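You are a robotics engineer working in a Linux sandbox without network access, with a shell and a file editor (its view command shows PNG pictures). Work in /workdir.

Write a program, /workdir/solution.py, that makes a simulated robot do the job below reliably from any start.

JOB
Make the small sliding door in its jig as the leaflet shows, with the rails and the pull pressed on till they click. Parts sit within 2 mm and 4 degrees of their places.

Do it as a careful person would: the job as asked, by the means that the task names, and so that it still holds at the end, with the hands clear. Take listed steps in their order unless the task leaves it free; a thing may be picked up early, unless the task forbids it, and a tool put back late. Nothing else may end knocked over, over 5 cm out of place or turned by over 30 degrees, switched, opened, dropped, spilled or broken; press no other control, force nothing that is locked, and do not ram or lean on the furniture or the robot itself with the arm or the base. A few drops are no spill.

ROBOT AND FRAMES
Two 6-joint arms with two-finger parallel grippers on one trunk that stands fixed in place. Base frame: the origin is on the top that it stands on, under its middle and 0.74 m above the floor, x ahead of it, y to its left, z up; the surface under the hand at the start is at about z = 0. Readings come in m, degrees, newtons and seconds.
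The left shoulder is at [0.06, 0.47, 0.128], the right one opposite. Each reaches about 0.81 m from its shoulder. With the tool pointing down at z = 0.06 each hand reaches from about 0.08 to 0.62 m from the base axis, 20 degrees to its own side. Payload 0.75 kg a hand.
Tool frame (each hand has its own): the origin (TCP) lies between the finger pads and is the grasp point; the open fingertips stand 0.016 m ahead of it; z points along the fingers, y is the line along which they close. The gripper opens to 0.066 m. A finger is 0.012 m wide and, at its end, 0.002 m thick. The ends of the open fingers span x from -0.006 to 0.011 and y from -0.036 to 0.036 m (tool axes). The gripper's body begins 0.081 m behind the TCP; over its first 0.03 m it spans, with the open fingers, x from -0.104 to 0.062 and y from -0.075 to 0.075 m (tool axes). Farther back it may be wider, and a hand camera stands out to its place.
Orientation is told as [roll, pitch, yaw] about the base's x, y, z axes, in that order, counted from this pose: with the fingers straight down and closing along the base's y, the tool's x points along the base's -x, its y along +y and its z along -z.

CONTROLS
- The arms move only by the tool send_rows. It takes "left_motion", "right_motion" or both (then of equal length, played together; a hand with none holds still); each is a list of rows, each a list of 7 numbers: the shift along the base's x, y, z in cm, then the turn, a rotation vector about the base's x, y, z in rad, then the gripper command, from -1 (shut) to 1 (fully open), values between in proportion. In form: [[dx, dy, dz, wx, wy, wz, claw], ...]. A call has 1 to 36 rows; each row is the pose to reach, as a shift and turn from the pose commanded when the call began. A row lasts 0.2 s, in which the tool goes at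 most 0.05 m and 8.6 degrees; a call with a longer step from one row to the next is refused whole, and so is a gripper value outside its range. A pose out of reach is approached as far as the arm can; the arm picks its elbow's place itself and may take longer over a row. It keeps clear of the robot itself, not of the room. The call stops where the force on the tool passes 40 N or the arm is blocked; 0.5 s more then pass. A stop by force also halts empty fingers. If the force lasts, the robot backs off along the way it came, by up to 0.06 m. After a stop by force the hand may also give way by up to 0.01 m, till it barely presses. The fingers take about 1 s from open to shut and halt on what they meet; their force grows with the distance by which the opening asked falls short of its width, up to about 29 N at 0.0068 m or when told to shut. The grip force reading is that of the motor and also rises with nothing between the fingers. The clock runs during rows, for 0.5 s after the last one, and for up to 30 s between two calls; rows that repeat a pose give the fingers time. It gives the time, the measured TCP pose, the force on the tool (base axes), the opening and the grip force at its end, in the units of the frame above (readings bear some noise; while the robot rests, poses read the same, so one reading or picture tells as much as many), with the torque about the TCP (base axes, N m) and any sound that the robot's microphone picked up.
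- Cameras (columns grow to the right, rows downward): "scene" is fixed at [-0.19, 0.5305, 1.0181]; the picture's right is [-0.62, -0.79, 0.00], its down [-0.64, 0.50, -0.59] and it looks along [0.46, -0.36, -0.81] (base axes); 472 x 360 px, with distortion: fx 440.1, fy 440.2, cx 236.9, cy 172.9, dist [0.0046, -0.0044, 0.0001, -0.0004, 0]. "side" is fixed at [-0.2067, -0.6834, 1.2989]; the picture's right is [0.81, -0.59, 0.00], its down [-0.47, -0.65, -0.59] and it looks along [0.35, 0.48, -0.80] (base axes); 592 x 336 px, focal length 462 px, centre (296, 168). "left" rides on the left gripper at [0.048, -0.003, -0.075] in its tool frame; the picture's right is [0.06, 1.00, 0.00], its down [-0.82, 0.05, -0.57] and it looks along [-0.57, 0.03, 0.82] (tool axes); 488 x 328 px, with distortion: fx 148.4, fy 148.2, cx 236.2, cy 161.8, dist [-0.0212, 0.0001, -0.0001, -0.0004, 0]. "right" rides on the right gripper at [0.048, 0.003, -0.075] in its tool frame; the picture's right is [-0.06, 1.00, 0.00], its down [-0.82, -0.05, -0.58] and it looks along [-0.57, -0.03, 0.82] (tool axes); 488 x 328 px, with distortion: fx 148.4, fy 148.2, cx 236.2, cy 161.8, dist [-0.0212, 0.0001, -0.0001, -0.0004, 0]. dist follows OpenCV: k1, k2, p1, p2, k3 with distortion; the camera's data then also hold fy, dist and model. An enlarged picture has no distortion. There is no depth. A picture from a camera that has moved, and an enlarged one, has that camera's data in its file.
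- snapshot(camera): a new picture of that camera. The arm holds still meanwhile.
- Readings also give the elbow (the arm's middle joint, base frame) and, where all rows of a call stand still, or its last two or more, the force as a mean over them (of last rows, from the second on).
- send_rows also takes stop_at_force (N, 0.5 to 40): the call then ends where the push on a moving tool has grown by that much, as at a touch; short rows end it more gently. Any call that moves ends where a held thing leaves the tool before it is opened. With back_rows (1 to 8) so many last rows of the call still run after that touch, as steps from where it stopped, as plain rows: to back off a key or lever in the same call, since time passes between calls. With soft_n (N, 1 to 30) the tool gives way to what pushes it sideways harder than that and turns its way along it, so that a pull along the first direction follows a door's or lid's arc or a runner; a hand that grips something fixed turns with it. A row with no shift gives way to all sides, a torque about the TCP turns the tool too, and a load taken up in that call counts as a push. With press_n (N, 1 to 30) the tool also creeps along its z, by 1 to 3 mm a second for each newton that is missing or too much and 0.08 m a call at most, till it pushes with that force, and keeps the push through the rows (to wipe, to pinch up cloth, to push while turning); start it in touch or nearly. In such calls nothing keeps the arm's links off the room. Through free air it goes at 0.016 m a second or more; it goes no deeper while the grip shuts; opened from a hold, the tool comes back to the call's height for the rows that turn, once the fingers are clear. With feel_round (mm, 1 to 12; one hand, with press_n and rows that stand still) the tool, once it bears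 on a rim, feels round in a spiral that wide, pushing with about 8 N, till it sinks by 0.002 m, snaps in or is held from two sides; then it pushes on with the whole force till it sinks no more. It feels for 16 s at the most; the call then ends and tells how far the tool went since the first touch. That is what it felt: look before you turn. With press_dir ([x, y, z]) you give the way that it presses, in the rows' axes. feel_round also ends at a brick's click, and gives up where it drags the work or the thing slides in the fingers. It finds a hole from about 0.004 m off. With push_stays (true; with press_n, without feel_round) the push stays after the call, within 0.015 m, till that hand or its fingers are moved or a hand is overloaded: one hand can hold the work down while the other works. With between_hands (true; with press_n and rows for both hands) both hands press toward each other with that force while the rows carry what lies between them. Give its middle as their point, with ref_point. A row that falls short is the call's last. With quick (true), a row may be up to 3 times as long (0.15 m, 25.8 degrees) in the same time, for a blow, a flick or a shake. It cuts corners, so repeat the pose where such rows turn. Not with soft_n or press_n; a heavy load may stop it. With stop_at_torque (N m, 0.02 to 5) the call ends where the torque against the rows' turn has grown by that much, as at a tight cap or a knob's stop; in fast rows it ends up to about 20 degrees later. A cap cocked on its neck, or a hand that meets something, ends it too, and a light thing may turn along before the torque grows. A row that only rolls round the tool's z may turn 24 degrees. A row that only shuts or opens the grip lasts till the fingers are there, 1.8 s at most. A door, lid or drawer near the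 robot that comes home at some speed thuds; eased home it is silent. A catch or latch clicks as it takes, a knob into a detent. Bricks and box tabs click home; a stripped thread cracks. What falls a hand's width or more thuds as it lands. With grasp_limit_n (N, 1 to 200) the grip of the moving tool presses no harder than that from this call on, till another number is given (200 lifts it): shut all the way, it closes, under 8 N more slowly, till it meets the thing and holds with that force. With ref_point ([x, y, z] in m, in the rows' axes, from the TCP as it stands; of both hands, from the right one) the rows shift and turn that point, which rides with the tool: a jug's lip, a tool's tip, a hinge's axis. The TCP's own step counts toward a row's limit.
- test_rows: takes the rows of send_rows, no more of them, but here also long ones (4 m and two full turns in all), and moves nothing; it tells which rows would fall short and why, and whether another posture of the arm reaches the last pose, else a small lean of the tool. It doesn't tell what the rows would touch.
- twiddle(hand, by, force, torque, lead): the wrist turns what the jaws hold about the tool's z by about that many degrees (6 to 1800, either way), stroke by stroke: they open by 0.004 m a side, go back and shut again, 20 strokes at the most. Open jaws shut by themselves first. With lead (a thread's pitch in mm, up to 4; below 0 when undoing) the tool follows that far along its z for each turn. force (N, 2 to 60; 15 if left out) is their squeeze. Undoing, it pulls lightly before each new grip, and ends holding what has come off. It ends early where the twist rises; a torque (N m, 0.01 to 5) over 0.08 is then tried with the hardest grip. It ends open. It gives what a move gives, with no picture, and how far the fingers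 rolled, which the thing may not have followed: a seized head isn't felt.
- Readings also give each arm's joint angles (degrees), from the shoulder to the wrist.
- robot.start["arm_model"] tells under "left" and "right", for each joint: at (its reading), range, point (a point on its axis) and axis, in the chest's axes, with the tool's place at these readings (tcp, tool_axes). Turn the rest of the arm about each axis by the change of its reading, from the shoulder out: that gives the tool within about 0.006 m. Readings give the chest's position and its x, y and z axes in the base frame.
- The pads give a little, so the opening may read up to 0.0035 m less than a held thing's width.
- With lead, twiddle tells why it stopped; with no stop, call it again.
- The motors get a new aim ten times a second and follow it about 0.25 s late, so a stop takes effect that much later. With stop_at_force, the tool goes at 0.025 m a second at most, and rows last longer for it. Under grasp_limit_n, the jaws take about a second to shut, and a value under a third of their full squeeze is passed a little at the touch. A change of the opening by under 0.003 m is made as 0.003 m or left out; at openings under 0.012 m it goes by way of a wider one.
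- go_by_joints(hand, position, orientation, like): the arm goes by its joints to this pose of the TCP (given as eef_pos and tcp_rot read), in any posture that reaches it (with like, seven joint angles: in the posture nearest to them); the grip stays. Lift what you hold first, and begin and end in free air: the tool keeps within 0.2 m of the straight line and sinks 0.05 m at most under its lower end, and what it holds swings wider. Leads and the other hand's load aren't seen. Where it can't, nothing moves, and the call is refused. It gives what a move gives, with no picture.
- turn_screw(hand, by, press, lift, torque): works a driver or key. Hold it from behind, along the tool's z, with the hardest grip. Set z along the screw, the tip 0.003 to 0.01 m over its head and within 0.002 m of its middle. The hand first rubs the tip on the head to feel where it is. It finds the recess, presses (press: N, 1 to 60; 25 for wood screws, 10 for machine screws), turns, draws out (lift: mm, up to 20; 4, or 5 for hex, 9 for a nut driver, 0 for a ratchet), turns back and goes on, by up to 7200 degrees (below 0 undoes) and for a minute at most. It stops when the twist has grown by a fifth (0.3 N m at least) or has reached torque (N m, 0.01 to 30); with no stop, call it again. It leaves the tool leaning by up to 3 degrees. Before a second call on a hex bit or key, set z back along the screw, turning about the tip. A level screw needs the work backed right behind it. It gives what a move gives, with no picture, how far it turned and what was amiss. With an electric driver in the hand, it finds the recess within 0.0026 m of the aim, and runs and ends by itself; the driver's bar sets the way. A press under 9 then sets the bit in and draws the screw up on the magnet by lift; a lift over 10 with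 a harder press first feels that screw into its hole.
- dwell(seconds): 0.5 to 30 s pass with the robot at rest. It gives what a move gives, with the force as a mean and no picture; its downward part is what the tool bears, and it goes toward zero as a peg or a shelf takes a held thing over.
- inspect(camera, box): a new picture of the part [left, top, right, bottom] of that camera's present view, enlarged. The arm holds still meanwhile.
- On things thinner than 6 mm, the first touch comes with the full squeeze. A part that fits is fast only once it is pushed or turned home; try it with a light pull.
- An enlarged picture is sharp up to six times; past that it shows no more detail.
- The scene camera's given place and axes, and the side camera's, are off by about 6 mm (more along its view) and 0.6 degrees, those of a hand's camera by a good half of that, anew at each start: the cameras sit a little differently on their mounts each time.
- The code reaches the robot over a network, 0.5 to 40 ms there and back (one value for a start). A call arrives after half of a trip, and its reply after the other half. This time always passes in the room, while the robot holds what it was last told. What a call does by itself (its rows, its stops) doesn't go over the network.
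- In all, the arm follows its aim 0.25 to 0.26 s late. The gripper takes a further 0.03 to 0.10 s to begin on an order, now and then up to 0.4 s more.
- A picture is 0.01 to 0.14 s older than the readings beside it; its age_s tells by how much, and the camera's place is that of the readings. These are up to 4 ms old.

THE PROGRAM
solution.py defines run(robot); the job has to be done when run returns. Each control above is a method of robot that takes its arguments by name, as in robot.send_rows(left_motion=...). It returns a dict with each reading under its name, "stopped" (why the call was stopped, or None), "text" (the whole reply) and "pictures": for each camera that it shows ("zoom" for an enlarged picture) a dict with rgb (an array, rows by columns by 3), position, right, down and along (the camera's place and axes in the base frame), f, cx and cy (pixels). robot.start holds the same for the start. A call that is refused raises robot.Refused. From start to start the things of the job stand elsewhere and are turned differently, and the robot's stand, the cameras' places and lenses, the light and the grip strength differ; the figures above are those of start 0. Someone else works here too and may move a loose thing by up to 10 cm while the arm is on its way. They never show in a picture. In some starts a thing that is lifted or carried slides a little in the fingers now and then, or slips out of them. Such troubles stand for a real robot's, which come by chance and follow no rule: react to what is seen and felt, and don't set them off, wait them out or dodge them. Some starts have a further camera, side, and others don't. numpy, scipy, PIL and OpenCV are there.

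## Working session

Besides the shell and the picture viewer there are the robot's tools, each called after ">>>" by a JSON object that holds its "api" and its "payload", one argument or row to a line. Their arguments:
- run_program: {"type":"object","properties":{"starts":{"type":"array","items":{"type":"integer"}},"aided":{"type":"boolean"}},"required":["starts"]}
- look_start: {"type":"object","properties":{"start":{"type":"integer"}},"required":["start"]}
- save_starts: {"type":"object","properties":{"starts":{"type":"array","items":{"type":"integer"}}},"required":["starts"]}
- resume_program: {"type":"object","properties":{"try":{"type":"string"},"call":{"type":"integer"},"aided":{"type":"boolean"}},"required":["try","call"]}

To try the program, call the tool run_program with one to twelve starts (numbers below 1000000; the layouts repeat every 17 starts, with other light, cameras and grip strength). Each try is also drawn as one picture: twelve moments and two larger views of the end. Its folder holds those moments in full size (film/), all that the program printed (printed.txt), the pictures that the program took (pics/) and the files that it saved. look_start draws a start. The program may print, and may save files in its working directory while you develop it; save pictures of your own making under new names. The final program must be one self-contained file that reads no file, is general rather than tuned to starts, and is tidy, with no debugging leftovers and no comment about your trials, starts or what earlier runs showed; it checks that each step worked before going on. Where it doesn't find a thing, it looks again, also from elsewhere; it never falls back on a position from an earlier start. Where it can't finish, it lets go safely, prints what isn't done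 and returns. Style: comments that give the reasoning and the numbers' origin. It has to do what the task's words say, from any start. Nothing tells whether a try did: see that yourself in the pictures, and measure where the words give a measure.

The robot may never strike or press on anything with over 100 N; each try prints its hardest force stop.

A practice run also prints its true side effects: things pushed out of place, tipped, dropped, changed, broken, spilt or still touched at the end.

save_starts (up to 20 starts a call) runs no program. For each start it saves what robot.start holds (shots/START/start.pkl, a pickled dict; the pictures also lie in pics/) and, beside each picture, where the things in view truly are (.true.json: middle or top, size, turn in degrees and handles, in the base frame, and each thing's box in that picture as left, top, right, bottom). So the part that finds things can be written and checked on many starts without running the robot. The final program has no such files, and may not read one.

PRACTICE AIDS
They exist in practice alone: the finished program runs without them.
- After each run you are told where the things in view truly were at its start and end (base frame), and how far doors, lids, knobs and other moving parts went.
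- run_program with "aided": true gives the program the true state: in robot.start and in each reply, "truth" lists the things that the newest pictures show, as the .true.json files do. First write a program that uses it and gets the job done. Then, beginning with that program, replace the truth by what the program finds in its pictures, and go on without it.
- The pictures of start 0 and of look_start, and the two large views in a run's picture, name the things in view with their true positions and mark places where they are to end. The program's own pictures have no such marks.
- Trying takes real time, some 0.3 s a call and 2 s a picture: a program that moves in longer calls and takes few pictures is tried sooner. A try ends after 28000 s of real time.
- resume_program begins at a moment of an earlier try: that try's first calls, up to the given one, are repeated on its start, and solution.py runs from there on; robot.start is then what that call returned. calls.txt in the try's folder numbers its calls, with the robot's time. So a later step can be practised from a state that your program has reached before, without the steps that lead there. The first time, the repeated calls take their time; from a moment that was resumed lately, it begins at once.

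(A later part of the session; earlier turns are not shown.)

```bash
cd /workdir/dev; ls; wc -l p*.py; cat p5_job.py
```

```text
arm0.py
arm1.py
base.py
build.sh
calls.py
chain0.py
dev.sh
door0.py
door1.py
doorev.py
doorev2.py
doorev3.py
doorhist.py
ed.py
edge.py
ends.py
ends2.py
exp.py
exp2.py
f1.py
f2.py
feels.py
fine.py
fing.py
fing2.py
fing3.py
geo0.py
heldhist.py
holes.py
j1.py
j2.py
jt.py
lay.py
leaf.py
leaf2.py
logs.py
mapchk.py
mkresume.py
mp.py
old
one.py
p1_vision.py
p2_shapes.py
p3_belief.py
p4_arm.py
p5_job.py
pegs.py
piv.py
pl.py
plot.py
pres.py
rec.py
rec2.py
refit.py
replay.py
res.py
stiff.py
tr.py
v.py
v1.py
v2.py
z.py
zchk.py
zz.py
  314 p1_vision.py
  305 p2_shapes.py
  166 p3_belief.py
  319 p4_arm.py
  684 p5_job.py
   13 pegs.py
   14 piv.py
   17 pl.py
   12 plot.py
   14 pres.py
 1858 total


# ---------------------------------------------------------------- the job

# The leaflet's steps, each with the places of its parts in the door's frame.
STEPS = [(BLUE_STRIP, [flat(0, 0.0282, RECESS_Z)]),
         (RED_STRIP, [flat(0, -0.0282, RECESS_Z)]),
         (LONG_RAIL, [flat(0, y, CORE[2]) for y in (-0.0618, 0.0618)]),
         (SHORT_RAIL, [flat(x, 0, CORE[2], np.pi / 2) for x in (-0.140, 0.140)]),
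         (PULL, [flat(HOLE_X, 0, CORE[2] - PULL.boss)])]
# Fingertips (x, y, z), heading and lean of the left hand for pictures that together cover its half of the table.
OVERVIEWS = [(0.25, 0.08, 0.30, 0, 0), (0.24, 0.08, 0.22, 0, 18), (0.30, 0.15, 0.28, -90, 0),
             (0.32, 0.50, 0.30, -90, 0), (0.24, 0.30, 0.27, 0, 18), (0.30, 0.30, 0.30, 0, -20)]
MEETING = np.array([0.27, 0, 0.22])  # where the hands pass a rail: between mast and leaflet, well over the table
HOVER = 0.04  # height of the last look; lower down, the part's own shadow merges with its outline
ASKEW = spread([2, 2, 3], [3, 1.5, 1])  # how a part may lie that was let go in its place
HOPELESS = 60  # the cost of a plan that is some 5 cm out of reach or would strike something
TRIES = 8  # for each part

Plan = namedtuple("Plan", "cost arm grip goal direct")
# Where a fit finds too small a share of the edges, this block of the belief may have moved unforeseen, by this spread.
Surprise = namedtuple("Surprise", "below block cov")


class Part:
    """The part that is being worked on. Its pose is kept in the base frame or, while it is held, in the tool's."""

    def __init__(self, belief, kind, T, cov):
        self.belief, self.kind, self.upturned = belief, kind, False
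        self.rest(T, cov)

    def rest(self, T, cov, holder=None):
        self.anchor, self.holder = T, holder
        self.belief.renew("part", self.about_grip(cov))

    def reverse(self):
        """Swaps the part's ends."""
        self.anchor = self.anchor @ flat(0, 0, 0, np.pi)
        self.belief.scale("part", np.array([-1, -1, 1, -1, -1, 1]))

    def about_grip(self, cov):
        """A held part turns about the fingertips, a lying one about its middle."""
        lever = adjoint(pose(carry(inv(self.anchor), TIP))) if self.holder else np.eye(6)
        return lever @ cov @ lever.T

    def where(self, mean):
        T = self.anchor @ from_vec(mean["part"])
        return self.holder.now.tool(mean) @ T if self.holder else T

    @property
    def pose(self):
        return self.where(self.belief.mean)

    @property
    def held(self):
        return self.anchor @ from_vec(self.belief.mean["part"])


def lying_flat(mm, degrees):
    """The spread of a part on a level surface. That gives its height far better than any picture does."""
    return spread([mm, mm, 0.2], [0.15, 0.15, degrees])


class Job:
    def __init__(self, robot):
        self.belief, self.obstacles = Belief(), Obstacles()
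        self.arms = [Arm(robot, side, self.belief, self.obstacles) for side in ("right", "left")]
        self.anchor = None  # the jig's pose as first found
        self.table = None  # the map of the table, for as long as it can be trusted
        self.fitted = []  # (kind, place) of the parts that are on the door
        self.origin, self.place = None, None  # where the present part was picked up, and where it is to go
        self.blocked = []  # where something was in the fingertips' way
        self.upset = set()  # the kinds of which a part may have fallen
        self.setbacks = dict.fromkeys(KINDS, 0)
        self.variety = np.random.default_rng(0)

    def jig_at(self, mean):
        return self.anchor @ from_vec(mean["jig"])

    def door_at(self, mean):
        return self.jig_at(mean) @ from_vec(mean["core"])

    @property
    def door(self):
        return self.door_at(self.belief.mean)

    def off(self, part, goal):
        return to_vec(inv(self.door @ goal) @ part.pose)

    def on_door(self, kind, T):
        spine = carry(inv(self.door) @ T, line((-kind.size[0], 0, 0), (kind.size[0], 0, 0)))
        return np.all(np.abs(spine[:, :2]) < JIG[:2], 1).any()

    def use(self, arm):
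        for other in self.arms:
            if other is not arm:
                other.park()

    # ---- seeing

    def fit(self, arm, pictures, where, model):
        """Fits the edges of a body whose pose, for a mean of the belief, is where(mean)."""
        expected, cov = self.belief.predict(*self.from_camera(arm, where))
        return Fit(pictures, model, expected, 2 * cov)  # doubled, since the belief leaves out small errors

    def from_camera(self, arm, where):
        """A body's pose in an arm's camera as a function of the belief's mean, and the blocks that it depends on."""
        names = arm.names + [name for name in ("jig", "core", "part") if name in self.belief.mean]
        return lambda mean: inv(arm.now.camera(mean)) @ where(mean), names

    def see(self, arm, pictures, where, model, share, surprise=None):
        """Takes a fit into the belief, if it finds at least that share of the edges."""
        fit, before = self.fit(arm, pictures, where, model), self.belief.cov.copy()
        first = fit.share()  #DEV
        if surprise and fit.share() < surprise.below:
            self.belief.loosen(surprise.block, surprise.cov)
            other = self.fit(arm, pictures, where, model)
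            if other.share() > max(share, fit.share() + 0.1):
                fit = other
            else:
                self.belief.cov = before
        note('fit', fit=fit, what=where.__name__, good=fit.share() >= share and first == fit.share(), share=(first, fit.share()), d=to_vec(inv(where(self.belief.mean)) @ arm.camera @ fit.T) * U)  #DEV
        if fit.share() < share:
            return None
        self.belief.update(*self.from_camera(arm, where), fit)
        return fit

    def see_door(self, arm, pictures, part=None):
        """Fits the door with its jig, lest their edges be mixed up; the jig alone then shows the core's shift."""
        def model(eye):
            jig = inv(from_vec(self.belief.mean["core"]))
            edges = core_edges() + [edge.moved(jig, "jig", 0.8 * MM) for edge in jig_edges(eye)]
            for number, (kind, place) in enumerate(self.fitted):
                for edge in kind.edges(carry(inv(place), eye)):
                    edge = edge.moved(place, str(number), LOOSE if isinstance(kind, Strip) else 0.2 * MM)
                    if isinstance(kind, Strip) or stands_out(edge, eye):
                        edges.append(edge)
            return edges, boxes

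        boxes = {str(number): bulk(kind.size, place, MM) for number, (kind, place) in enumerate(self.fitted)}
        if part:
            boxes["part"] = bulk(part.kind.size, inv(self.door) @ part.pose, 1.5 * MM)
        # Only a fit that fails outright is put down to the arm: a poor one would just be bent onto the wrong edges.
        fit = self.see(arm, pictures, self.door_at, model, 0.45, Surprise(0.45, (arm.side, "play"), spread(3, 1)))
        boxes["core"] = bulk(CORE, np.eye(4), 0)
        if fit:
            self.see(arm, pictures, self.jig_at, lambda eye: (jig_edges(eye), boxes), 0.6)
        return fit

    def see_part(self, arm, pictures, part, surprise=lying_flat(8, 3)):
        black = isinstance(part.kind, Rail)
        share, ends = (0.4, 0.2) if part.kind is RED_STRIP else (0.5, 0.35)  # white blossoms break up its outline

        def model(eye):
            edges = part.kind.edges(eye)
            if black and not part.holder:
                edges = [edge.moved(np.eye(4), edge.name, SHADE) for edge in edges]
            rails = [bulk(kind.size, inv(part.pose) @ self.door @ place, MM, as_backdrop=black)
                     for kind, place in self.fitted if isinstance(kind, Rail)]
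            return edges, dict(enumerate(rails))

        fit = self.see(arm, pictures, part.where, model, share, Surprise(0.88, "part", part.about_grip(surprise)))
        # The long sides would fit just as well if the part had been moved along its length.
        return fit if fit and (np.sum(fit.names == "end") < 4 or fit.share("end") > ends) else None

    def find_door(self, arm, picture):
        """Finds the jig in one overview; the pull's hole tells which end is which."""
        for _, T in TableMap([(picture, arm.camera)]).jigs()[:2]:
            fits = [Fit([picture], lambda eye: (jig_edges(eye) + core_edges(), {}),
                        inv(arm.camera) @ T @ flat(0, 0, 0, turn), spread([6, 6, 12], 3)) for turn in (0, np.pi)]
            fit = max(fits, key=lambda fit: fit.share("hole"))
            if fit.share() > 0.45 and fit.hit.sum() > 50 and fit.share("hole") > 0.5:
                T = arm.camera @ fit.T
                self.anchor = flat(*T[:2, 3], 0, yaw_of(T))
                self.belief.renew("jig", spread([50, 50, 0], [0, 0, 10]))
                self.belief.renew("core", spread([1, 1, 0], [0, 0, 0.4]))
                self.belief.update(lambda mean: inv(arm.now.camera(mean)) @ self.jig_at(mean), arm.names + ["jig"], fit)
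                return

    def survey(self):
        """Maps the table with both hands' cameras. Seeing the jig from all these postures calibrates the arms."""
        views, first = [], self.anchor is None
        for arm in self.arms:
            self.use(arm)
            for number, overview in enumerate(OVERVIEWS):
                # Later surveys look from a little elsewhere, so that gloss and the hand's shadow fall differently.
                change = self.variety.uniform(-1, 1, 5) * (0.02, 0.03, 0, 15, 0)
                x, y, z, heading, lean = overview if first else overview + change
                arm.travel(hand_pose((x, y * arm.chain.sign, z), heading * DEG * arm.chain.sign, lean * DEG))
                if first and number in (0, 4):
                    arm.find_fingers()
                picture = arm.picture()
                if self.anchor is None:
                    self.find_door(arm, picture)
                else:
                    self.see_door(arm, [picture])
                views.append((picture, arm.now))
        if self.anchor is None:
            raise Trouble("the jig wasn't found")
        self.table = TableMap([(picture, posture.camera(self.belief.mean)) for picture, posture in views])
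        self.obstacles.leaflets = self.table.leaflet() or self.obstacles.leaflets
        note('present', of=[f"{kind.name[0]}{'+' if any(np.linalg.norm((place - p)[:3, 3]) < MM for _, p in self.fitted) else '-'}{self.table.likeness(kind, self.door @ place):.2f}" for kind, places in STEPS for place in places])  #DEV
        self.fitted = [(kind, T) for kind, T in self.fitted if self.table.likeness(kind, self.door @ T) > 0.15]
        note('leaflet', at=[to_vec(T) * U for T in self.obstacles.leaflets], door=to_vec(self.door) * U); keep_map(self.table)  #DEV

    def look(self, arm, part, heading, aside):
        """Looks at a lying part from above the end that is behind the hand, or from as near there as the arm gets."""
        options = []
        for back, up, share in itertools.product((0, -0.04, -0.08, 0.04), (0, 0.04), (1, 0.5)):
            tip = (-max(0.01, part.kind.size[0] - 0.06) - back, aside * share, 0.085 + up)
            tool = flat(*part.pose[:3, 3], heading) @ hand_pose(tip, 0)
            cost = (abs(back) + up) / 0.05 - share + self.strain(arm, arm.reachable(tool), FULL_STRETCH)
            options.append((cost, tool))
        self.use(arm)
        arm.travel(min(options, key=lambda option: option[0])[1])
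        pictures = arm.pictures()
        if self.on_door(part.kind, part.pose):
            self.see_door(arm, pictures, part)
        return pictures

    def look_twice(self, arm, part, heading):
        """Looks from either side, which also tells how high and how level the part lies."""
        pictures = self.look(arm, part, heading, -0.055)
        camera = inv(self.door) @ arm.camera
        later = self.look(arm, part, heading, 0.055)
        for picture in pictures:
            picture.since = inv(self.door @ camera) @ arm.camera
        return pictures + later

    def view(self, arm, part, heading, fallen=False):
        """Measures a lying part; one that may have fallen can lie aslant, and a rail on any of its faces."""
        kind = part.kind
        pictures = self.look_twice(arm, part, heading) if fallen else self.look(arm, part, heading, 0)
        standing = fallen and isinstance(kind, Rail) and kind.fit_on_edge(pictures, inv(arm.camera) @ part.pose)
        if standing:
            self.topple(arm, arm.camera @ standing.T @ flat(0, 0, 2 * kind.size[1]), heading)
            raise Trouble(f"the {kind.name} stood on its edge")
        fit = self.see_part(arm, pictures, part, spread(8, [*kind.tilt, 3]) if fallen else lying_flat(8, 3))
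        if fallen: note('lies', kind=part.kind.name, at=to_vec(inv(self.door) @ part.pose) * U)  #DEV
        if not fit:
            raise NotThere(f"the {kind.name} isn't where it was expected")
        if fallen and isinstance(kind, Rail):
            part.upturned = kind.lies_upturned(pictures, fit.T)
        return pictures, fit.T

    def locate(self, kind, places):
        """The next part of this kind, confirmed and measured from close by."""
        found = self.table.parts(kind, [(other, self.door @ place) for other, place in self.fitted], self.obstacles)
        note('seen', kind=kind.name, at=[np.r_[score * 100, to_vec(T)[[0, 1, 5]] * U[[0, 1, 5]]] for score, T in found])  #DEV
        found = [raised(T, CORE[2] if self.on_door(kind, T) else kind.rest_z) for _, T in found]
        # Of the likeliest ones, one that lies loose on the door goes first, since it is in the way.
        found[:len(places)] = sorted(found[:len(places)],
                                     key=lambda T: (not self.on_door(kind, T), self.plans(kind, T, places)[0].cost))
        for T in found:
            plan = self.plans(kind, T, places)[0]
            if plan.cost > HOPELESS:
                continue
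            part = Part(self.belief, kind, T, lying_flat(9, 4))
            may_have_fallen = self.on_door(kind, T) or kind in self.upset
            try:
                pictures, seen = self.view(plan.arm, part, heading_of(T @ plan.grip), may_have_fallen)
            except NotThere:
< truncated lines 339-458 >
...     """Tips over a rail that stands on its edge: shut fingertips draw its top sideways, and at 11 mm it falls."""
        tool = hand_pose(top[:3, 3], heading)
        arm.travel(raised(tool, HOVER))
        arm.grip(0)
        if arm.steer(raised(tool, 0.006)):
            arm.sink(top[2, 3] - 0.01, pose(TIP))
            arm.drag(top[:3, 1] * self.variety.choice((-0.016, 0.016)))
        self.withdraw(arm)

    def turn_over(self, part):
        """Passes an upturned rail to the other hand, which takes it from the opposite side, 3 cm farther along.

        A hand tilts only while it faces the other one; tilting and turning at once could flip its wrist over.
        """
        def facing(arm, distance, lean=0.0):
            return hand_pose(MEETING + (0, distance * arm.chain.sign, 0), -90 * DEG * arm.chain.sign, lean)

        giver, clear = part.holder, pose((0, 0, -0.06))
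        taker = next(arm for arm in self.arms if arm is not giver)
        x, heading = carry(inv(part.held), TIP)[0], heading_of(inv(part.held))
        grip = hand_pose((x - np.copysign(0.03, x), 0, -2 * MM), heading - wrap(heading, np.pi))
        for arm in giver, taker:
            arm.travel(facing(arm, 0.2))
        try:
            giver.move(facing(giver, 0, -90 * DEG))
            goal = part.pose @ pose((0, 0, part.kind.size[2]), (np.pi, 0, 0)) @ grip
            taker.move(goal @ clear)
            taker.steer(goal @ clear)
            taker.steer(goal)
            note('meet', miss=gap(goal, taker.tool) * U, j=taker.now.angles / DEG, g=giver.now.angles / DEG); taker.picture()  #DEV
            taker.grip(0)
            if not taker.holds(2 * part.kind.size[1]):
                raise Trouble(f"the other hand missed the {part.kind.name}")
            giver.load, taker.load, part.upturned = None, part, False
            part.rest(inv(grip), spread([8, 1, 8], [1, 4, 0.5]), taker)
            self.origin = self.door @ self.destination(part.kind, part.pose, taker, grip, []).goal
        finally:
            for arm in sorted(self.arms, key=lambda arm: arm is part.holder):
                if not arm.load:
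                    arm.grip(FULL_OPENING)
                    arm.move(arm.tool @ clear, step=0.01)
                arm.move(facing(arm, 0.2 if arm.load else 0.3))
        self.use(taker)
        taker.travel(raised(self.origin, 1.5 * HOVER) @ grip)
        self.sight(taker, part)

    def lower(self, part, arm, touch):
        """Brings a held part down to a pose in the door's frame."""
        # Right over its place, a short rail would hide the door's end from the camera, and the pull its hole.
        inward = -0.025 * np.sign(touch[0, 3]) * (part.kind is SHORT_RAIL)
        tool = self.door @ shifted(touch, (inward, 0, HOVER)) @ inv(part.held)
        arm.travel(tool @ pose((-0.02 * (part.kind is PULL), 0, 0)))
        self.sight(arm, part)
        if not arm.steer(arm.over(self.door @ touch, 0.012), part.held):
            raise Trouble(f"the {part.kind.name} can't be brought over its place")
        arm.sink(touch[2, 3] + 0.006, part.held)
        arm.align(self.door @ touch, part.held, part.kind.size[0] * bool(part.kind.period), 0.5 * MM)
        note('hover', d=self.off(part, touch) * U)  #DEV
        arm.sink(touch[2, 3], part.held)
        note('touch', d=self.off(part, touch) * U, push=arm.now.push)  #DEV

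    def put(self, part, plan):
        kind, arm, goal = part.kind, plan.arm, plan.goal
        if isinstance(kind, Strip):
            # The fingers find no room in the recess: the strip drops in from just above, a little toward its own wall.
            drop = kind.travel + 2 * MM - min(0, carry(inv(part.held), TIP)[2])
            above = shifted(goal, (0, -0.6 * MM * kind.notch_side, drop))
            self.lower(part, arm, above)
            arm.align(self.door @ raised(above, self.off(part, above)[2]), part.held, kind.size[0], 0.6 * MM)
        elif not plan.direct:
            self.lower(part, arm, goal)
        elif kind is PULL:
            # The fingers reach under the flange, so they only start the plug in the hole; let go, it drops the rest.
            self.lower(part, arm, raised(goal, kind.travel))
            arm.sink(CORE[2] + MM, pose(TIP))
        else:
            self.insert(part, arm, goal)
        note('down', d=self.off(part, goal) * U, push=arm.now.push, k=arm.clicked)  #DEV
        if plan.direct:
            part.rest(self.door @ raised(goal, kind.travel / 4), ASKEW)
        else:
            part.rest(self.door @ goal, lying_flat(3, 2))
        self.release(arm)

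    def insert(self, part, arm, goal):
        """Gets a rail onto its pegs and presses it down as hard as the grip allows."""
        def astray():
            return np.linalg.norm(self.off(part, goal)[:2]) > 4.5 * MM

        def entered():
            return arm.clicked or (self.off(part, goal)[2] < PEG_HEIGHT / 2 and not astray())

        for _ in range(3):
            self.lower(part, arm, raised(goal, part.kind.travel))
            arm.sink(goal[2, 3] - 0.01, part.held, 12)
            note('light', d=self.off(part, goal) * U, push=arm.now.push, k=arm.clicked)  #DEV
            for _ in range(2):  # a short rail may catch twice: on the long rails and on its pegs
                arm.feel(3, lambda: entered() or astray())
            on_pegs = entered()  # judged before the harder push, under which the rail may shift in the fingers
            note('light', d=self.off(part, goal) * U, push=arm.now.push, k=arm.clicked)  #DEV
            if not astray():
                arm.sink(goal[2, 3] - 0.01, part.held, IN_GRIP)
            if on_pegs or arm.clicked:
                break
            arm.back_off()
        else:
            raise Trouble(f"the {part.kind.name} won't go down into its place")
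        for twist in (0.7, -1.4, 2.1, -2.8, 1.4):  # lets the far end find the second peg
            if not arm.clicked:
                arm.bend(np.eye(6)[5] * twist * DEG)
                arm.sink(goal[2, 3] - 0.01, part.held, IN_GRIP)
                note('twist', d=self.off(part, goal) * U, push=arm.now.push, k=arm.clicked)  #DEV

    def release(self, arm):
        arm.load = None
        arm.ease()
        arm.grip(min(FULL_OPENING, arm.now.opening + 0.014))  # no wider, with other parts close by
        arm.rise()
        arm.grip(FULL_OPENING)
        if self.anchor is not None:
            self.belief.loosen("core", spread([0.7, 0.7, 0], [0, 0, 0.2]))

    def touch(self, point, yaw):
        """Sets shut fingertips on a point of the door, with the arm that does it most easily."""
        tips, options = pose(TIP), []
        for arm, turn in itertools.product(self.arms, (0, np.pi)):
            tool = hand_pose(point, yaw + turn)
            cost = self.strain(arm, self.door @ tool, 0.54) + 0.1 * abs(arm.chain.roll(self.door @ tool))
            options.append((cost + 0.5 * arm.parked, arm, tool))
        _, arm, tool = min(options, key=lambda option: option[0])
        self.use(arm)
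        arm.travel(self.door @ raised(tool, HOVER))
        if not self.see_door(arm, [arm.picture()]):
            raise Trouble("the door can't be made out")
        arm.grip(0)
        if not arm.steer(arm.over(self.door @ tool @ tips, 0.012), tips):
            raise Trouble("the fingertips can't get over the door")
        arm.align(self.door @ tool @ tips, tips, 0, MM)
        arm.sink(RECESS_Z - 0.01, tips)
        return arm

    def withdraw(self, arm):
        arm.back_off()
        self.release(arm)

    def press(self, kind, T):
        """Presses on the middle of a part at pose T in the door's frame."""
        def deep_enough():
            # The fingertips stand in the pull's cup. If it has tipped on the hole's rim, they are some 7 mm too high.
            return kind is not PULL or carry(arm.tool, TIP)[2] < CORE[2] - kind.boss + kind.floor_z + 4 * MM

        arm = self.touch((*T[:2, 3], CORE[2] + kind.size[2]), yaw_of(T) * bool(kind.period))
        for _ in range(3):
            arm.feel(6, deep_enough)
            arm.sink(0, pose(TIP))
        arm.sink(0, pose(TIP), FIRM)
        note('pressed', at=carry(inv(self.door @ T) @ arm.tool, TIP) * 1000, push=arm.now.push, k=arm.clicked)  #DEV
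        self.withdraw(arm)

    def fasten(self, part):
        """Presses a part that sits in its place, unless it has clicked already; tells whether it has clicked."""
        if not self.clicked:
            self.press(part.kind, inv(self.door) @ part.pose)
            self.belief.loosen("part", ASKEW)
        return self.clicked

    def settle(self, part):
        """Slides a strip with the fingertips till it lies flat in the recess, along its own wall."""
        kind, place, outward = part.kind, self.place, -part.kind.notch_side
        for _ in range(6):
            off = carry(inv(self.door @ place) @ part.pose, corners(kind)) - corners(kind)
            note('settle', off=off * 1000)  #DEV
            ends = off.reshape(2, 2, 3).mean(1)
            level = off[:, 2].max() < 2 * MM  # a corner on the recess's rim would be 4 mm high
            if level and np.abs(ends[:, :2]).max() < 1.3 * MM and min(ends[:, 1] * outward) > -0.4 * MM:
                return True
            ways = (0, 0.5 * MM * outward) - ends[:, :2]
            worse = np.abs(ways[:, 1]).argmax()
            x, way = (0.16 * worse - 0.08, ways[worse]) if np.ptp(ways[:, 1]) > 2 * MM else (0, ways.mean(0))
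            arm = self.touch(carry(place, (x, 0, kind.size[2] + 0.002)), 0)
            arm.drag(self.door[:3, :2] @ way * (1 + 1.5 * MM / np.linalg.norm(way)))
            heading = heading_of(arm.tool)
            self.withdraw(arm)
            part.rest(part.pose, ASKEW)
            self.view(arm, part, heading, fallen=True)
        return False

    def nearly_at(self, part, places):
        for place in places:
            off = inv(self.door @ place) @ part.pose
            turn = wrap(yaw_of(off), part.kind.period) if part.kind.period else 0
            if np.linalg.norm(off[:2, 3]) + abs(turn) * part.kind.size[0] < part.kind.nearly:
                return place
        return None

    def install(self, kind, places):
        """Brings one part to one of these places; a rail or the pull is there once it has clicked."""
        part = self.locate(kind, places)
        for _ in range(4):
            self.place = None if part.upturned else self.nearly_at(part, places)
            if self.place is not None and (self.settle(part) if isinstance(kind, Strip) else self.fasten(part)):
                return
            plan = self.choose(part, places)
            note('plan', kind=kind.name, cost=plan.cost, arm=plan.arm.side, at=to_vec(part.pose) * U, grip=to_vec(plan.grip @ DOWN) * U, goal=to_vec(plan.goal)[[0, 1, 5]] * U[[0, 1, 5]], direct=plan.direct)  #DEV
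            self.pick(part, plan.arm, plan.grip)
            if part.upturned:
                self.turn_over(part)
            plan = self.destination(kind, part.pose, part.holder, inv(part.held), places)
            self.place = plan.goal
            self.put(part, plan)
            heading = heading_of(plan.arm.tool)
            if plan.direct and not isinstance(kind, Strip) and self.fasten(part):
                return
            self.view(plan.arm, part, heading, fallen=plan.direct)
        raise Trouble(f"the {kind.name} doesn't stay where it is put")

    @property
    def clicked(self):
        return any(arm.clicked for arm in self.arms)

    @property
    def loosened(self):
        """Whether fewer clicks still hold than there are rails and pulls on the door."""
        return sum(arm.clicks for arm in self.arms) < sum(not isinstance(kind, Strip) for kind, _ in self.fitted)

    def listen_anew(self):
        for arm in self.arms:
            arm.clicked = False

    def let_go(self, arm):
        """Lays a held part back where it was picked up, or failing that straight down, and lifts the hand clear."""
        with suppress(Trouble):
            arm.ease()
            if arm.load:
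                arm.travel(raised(self.origin, 0.025) @ inv(arm.load.held))
                arm.steer(self.origin, arm.load.held, 4 * MM)
                arm.load = None
        with suppress(Trouble):
            if arm.load:
                arm.sink(0, pose(TIP))
        with suppress(Trouble):
            if not arm.parked:
                self.release(arm)

    def missing(self):
        """The steps that are left, each with its free places."""
        steps = [(kind, [place for place in places
                         if all(np.linalg.norm((place - done)[:3, 3]) > MM for _, done in self.fitted)])
                 for kind, places in STEPS]
        if 0 < self.setbacks[RED_STRIP] <= self.setbacks[BLUE_STRIP]:
            steps[:2] = steps[1::-1]  # a fallen red strip may hide the blue one from its second check
        return [(kind, places) for kind, places in steps if places]

    def recover(self, trouble):
        """After any trouble the hands let go, and the table is mapped anew, since things may have moved."""
        print(f"Setback: {trouble}.")
        note('TROUBLE', why=trouble if isinstance(trouble, Trouble) else 'BUG ' + __import__('traceback').format_exc()[-700:].replace('\n', ' '))  #DEV
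        self.table = None
        for arm in self.arms:
            self.let_go(arm)

    def attempt(self, kind, places):
        """One go at the next part."""
        self.listen_anew()
        try:
            if self.table is None:
                self.survey()
            self.install(kind, places)
        except Exception as trouble:  # whatever went wrong, the hands have to let go safely
            self.recover(trouble)
            if not self.clicked:
                self.setbacks[kind] += 1
                self.upset.add(kind)
                if kind is RED_STRIP:
                    self.fitted = []  # the blue strip lies loose as yet, so it is checked again
                return
        note('DONE', kind=kind.name)  #DEV
        self.fitted.append((kind, self.place))
        self.setbacks[kind] = 0

    def check(self):
        """Looks the finished door over. A part that was heard to come off may still sit in its place, unclicked."""
        try:
            self.survey()
            for kind, place in self.fitted:
                if self.loosened and not isinstance(kind, Strip):
                    self.listen_anew()
                    self.press(kind, place)
        except Trouble as trouble:
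            self.recover(trouble)


def run(robot):
    job = Job(robot)
    while job.missing() and max(job.setbacks.values()) < TRIES:
        job.attempt(*job.missing()[0])
        if not job.missing():
            job.check()
    for arm in job.arms:
        with suppress(Trouble):
            arm.park()
    left = [kind.name for kind, places in job.missing() for _ in places] + ["a part that came loose"] * job.loosened
    print("Not done: " + ", ".join(left) + "." if left else "The door is assembled.")
```

```bash
cd /workdir/dev; grep -n "likeness" p*.py; sed -n 250,385p p5_job.py
```

```text
p2_shapes.py:38:# Each kind of part gives its edges, its likeness to the colours of a table map (1 or more is alike), and these numbers:
p2_shapes.py:92:    def likeness(r, g, b):
p2_shapes.py:136:    def likeness(self, r, g, b):
p2_shapes.py:164:    def likeness(r, g, b):
p2_shapes.py:238:    def likeness(self, kind, T):
p2_shapes.py:241:        return np.clip(kind.likeness(*self.colours_at(top)), 0, 1).mean()
p2_shapes.py:249:        image = np.clip(kind.likeness(*self.colours), 0, 1)
p5_job.py:202:        note('present', of=[f"{kind.name[0]}{'+' if any(np.linalg.norm((place - p)[:3, 3]) < MM for _, p in self.fitted) else '-'}{self.table.likeness(kind, self.door @ place):.2f}" for kind, places in STEPS for place in places])  #DEV
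p5_job.py:203:        self.fitted = [(kind, T) for kind, T in self.fitted if self.table.likeness(kind, self.door @ T) > 0.15]
pres.py:12:                for place in places: S[kind.name,any(np.linalg.norm((place-p)[:3,3])<1e-3 for _,p in j.fitted)].append((round(float(t.likeness(kind,j.door@place)),2),run,k['pic']))
        found = [raised(T, CORE[2] if self.on_door(kind, T) else kind.rest_z) for _, T in found]
        # Of the likeliest ones, one that lies loose on the door goes first, since it is in the way.
        found[:len(places)] = sorted(found[:len(places)],
                                     key=lambda T: (not self.on_door(kind, T), self.plans(kind, T, places)[0].cost))
        for T in found:
            plan = self.plans(kind, T, places)[0]
            if plan.cost > HOPELESS:
                continue
            part = Part(self.belief, kind, T, lying_flat(9, 4))
            may_have_fallen = self.on_door(kind, T) or kind in self.upset
            try:
                pictures, seen = self.view(plan.arm, part, heading_of(T @ plan.grip), may_have_fallen)
            except NotThere:
                continue
            if isinstance(kind, Strip) and kind.lies_reversed(pictures, seen):
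                part.reverse()
            self.table.taken.append((kind, T))
            return part
        raise Trouble(f"no {kind.name} was found within reach")

    def sight(self, arm, part, door=True):
        """Measures how a part sits in the fingers, and where the door is under it."""
        pictures = arm.pictures()
        self.belief.loosen("part", part.about_grip(spread([0.3, 0.05, 1], [0.2, 1, 0.05])))
        # Between the pads a part can only slide and pivot in their plane.
        if not self.see_part(arm, pictures, part, spread([4, 0.3, 4], [1, 5, 0.3])):
            raise Trouble(f"the {part.kind.name} isn't in the fingers as it should be")
        note('held', tip=carry(inv(part.held), TIP) * 1000, turn=to_vec(DOWN @ part.held)[3:] / DEG)  #DEV
        if door and not self.see_door(arm, pictures, part):
            raise Trouble("the door can't be made out")

    # ---- planning

    def strain(self, arm, tool, stretch):
        """A cost that sets in beyond this stretch, beyond 140 degrees of roll, or within 25 mm of an obstacle."""
        over = [(arm.chain.stretch(tool) - stretch) / 0.02, (abs(arm.chain.roll(tool)) - 140 * DEG) / (20 * DEG),
                (0.025 - self.obstacles.room([tool], HAND_BALLS)[0]) / 0.02]
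        return 3 * np.sum(np.maximum(over, 0) ** 3)

    def finger_room(self, kind, T, grip):
        """The opening for a grip: narrowed, till 4 mm a side are left, if a finger would come down on the jig."""
        opening = kind.opening
        while opening > 2 * kind.size[1] + 9 * MM and not self.on_door(kind, T):
            backs = TIP + np.array([(-1, -1, 0), (-1, 1, 0), (1, -1, 0), (1, 1, 0)]) * (0.008, opening / 2 + 0.008, 0)
            if not np.all(np.abs(carry(inv(self.door) @ T @ grip, backs)[:, :2]) < JIG[:2] + POCKET_GAP, 1).any():
                break
            opening -= 2 * MM
        return opening

    def destination(self, kind, T, arm, grip, places):
        """The best goal for a part taken from pose T with this grip.

        Where this arm or this grip won't do for its place, it is laid on the middle of the door, within reach of both.
        """
        tip, lean = carry(grip, TIP), np.arccos(min(1, -grip[2, 2]))
        # Pressing needs an upright hand, fingertips that don't stand out below and have room beside the other rails,
        # and the near end in the camera's view.
        able = isinstance(kind, Strip) or (lean < 10 * DEG and tip[2] > kind.tip_z - 5 * MM
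                                           and (kind is PULL or kind.size[0] - abs(tip[0]) > 0.02)
                                           and kind.size[0] - tip @ grip[:3, 0] < 0.061)
        goals = [(place, True) for place in places if able]
        if not isinstance(kind, Strip):
            midway = np.clip(inv(self.door)[0, 3], -0.06, 0.045) * (kind is not LONG_RAIL)
            goals.append((flat(midway, 0, CORE[2]), False))
        plans = []
        for (place, direct), turn in itertools.product(goals, np.arange(0, 2 * np.pi, kind.period or np.pi / 4)):
            goal = place @ flat(0, 0, 0, turn)
            tool = self.door @ goal @ grip
            swing = abs(arm.chain.roll(tool) - arm.chain.roll(T @ grip)) + abs(arm.chain.roll(tool))
            cost = self.strain(arm, tool, 0.563) if direct else self.strain(arm, tool, 0.575) + 4
            plans.append(Plan(cost + 0.1 * swing, arm, grip, goal, direct))
        return min(plans, key=lambda plan: plan.cost)

    def plans(self, kind, T, places):
        """The ways to take a part at pose T onto the door, cheapest first. A grip is the tool in the part's frame."""
        headings = np.arange(0, 2 * np.pi, np.pi if kind.period else np.pi / 4)
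        plans = []
        for arm, heading, back, lean in itertools.product(self.arms, headings, kind.grips, (0, -15, 15, -30, 30)):
            grip = flat(0, 0, 0, heading) @ hand_pose((-back, 0, kind.tip_z + 0.005 * abs(lean) * DEG), 0, lean * DEG)
            cost = self.strain(arm, T @ grip, 0.575) + abs(back - kind.grips[0]) / 0.03 + abs(lean) / 20
            cost += (kind.opening - self.finger_room(kind, T, grip)) / (2 * MM)
            cost += 4 * sum(np.linalg.norm(carry(T @ grip, TIP) - spot) < 0.02 for spot in self.blocked)
            cost += self.variety.uniform(0, max(0, self.setbacks[kind] - 1))  # what failed twice isn't just repeated
            plan = self.destination(kind, T, arm, grip, places) if cost < HOPELESS else Plan(1, arm, grip, None, False)
            plans.append(plan._replace(cost=plan.cost + cost))
        return sorted(plans, key=lambda plan: plan.cost)

    def choose(self, part, places):
        """The cheapest plan that the robot's own check allows; one that leaves no room for 5 mm of error costs more."""
        options = [(plan.cost + 4 * (not room), room, plan) for plan in self.plans(part.kind, part.pose, places)[:40]
                   for room in (5 * MM, 0) if plan.cost < HOPELESS]
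        for _, room, plan in sorted(options, key=lambda option: option[0]):
            self.use(plan.arm)
            if plan.arm.allows(part.pose @ plan.grip, room):
                return plan
        raise Trouble(f"the {part.kind.name} lies out of reach")

    # ---- doing

    def pick(self, part, arm, grip):
        kind = part.kind
        self.view(arm, part, heading_of(part.pose @ grip))
        arm.travel(raised(part.pose @ grip, HOVER))
        if not self.see_part(arm, arm.pictures(), part):
            raise Trouble(f"the {kind.name} has moved")
        arm.grip(self.finger_room(kind, part.pose, grip))
        if not arm.steer(raised(part.pose @ grip, 0.016), within=1.5 * MM):
            raise Trouble(f"the hand can't get over the {kind.name}")
        arm.steer(part.pose @ grip, within=4 * MM)
        arm.ease()
        held = inv(arm.tool) @ part.pose
        along, _, up, _, pitch, _ = to_vec(grip @ held)
        if kind.tip_z - up > kind.size[2] - MM:
            self.blocked.append(carry(part.pose @ grip, TIP))
            raise Trouble(f"the fingers can't get down beside the {kind.name}")
        arm.grip(0)
        if isinstance(kind, Rail) and arm.holds(kind.size[2]):
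            top = flat(*carry(arm.tool, TIP)[:2], part.pose[2, 3] + 2 * kind.size[1], heading_of(arm.tool))
            self.release(arm)
            self.topple(arm, top, yaw_of(top))
            raise Trouble(f"the {kind.name} stood on its edge")
        if not arm.holds(2 * kind.size[1]):
            raise Trouble(f"the fingers missed the {kind.name}")
        note('gripped', w=arm.now.opening, miss=to_vec(grip @ held) * U, tip=carry(inv(held), TIP) * 1000)  #DEV
        # The closing fingers centre the part and square it up, so only the errors in their plane remain.
        held = inv(grip) @ pose((along, 0, up), (0, pitch, 0)) if kind.period else shifted(held, (0, -held[1, 3], 0))
        part.rest(held, spread([3 if isinstance(kind, Rail) else 1, 1, 1], [1, 1, 0.5]), arm)
        arm.load, self.origin = part, part.pose
        arm.rise()
        self.sight(arm, part, door=False)

    def topple(self, arm, top, heading):
        """Tips over a rail that stands on its edge: shut fingertips draw its top sideways, and at 11 mm it falls."""
        tool = hand_pose(top[:3, 3], heading)
        arm.travel(raised(tool, HOVER))
        arm.grip(0)
```

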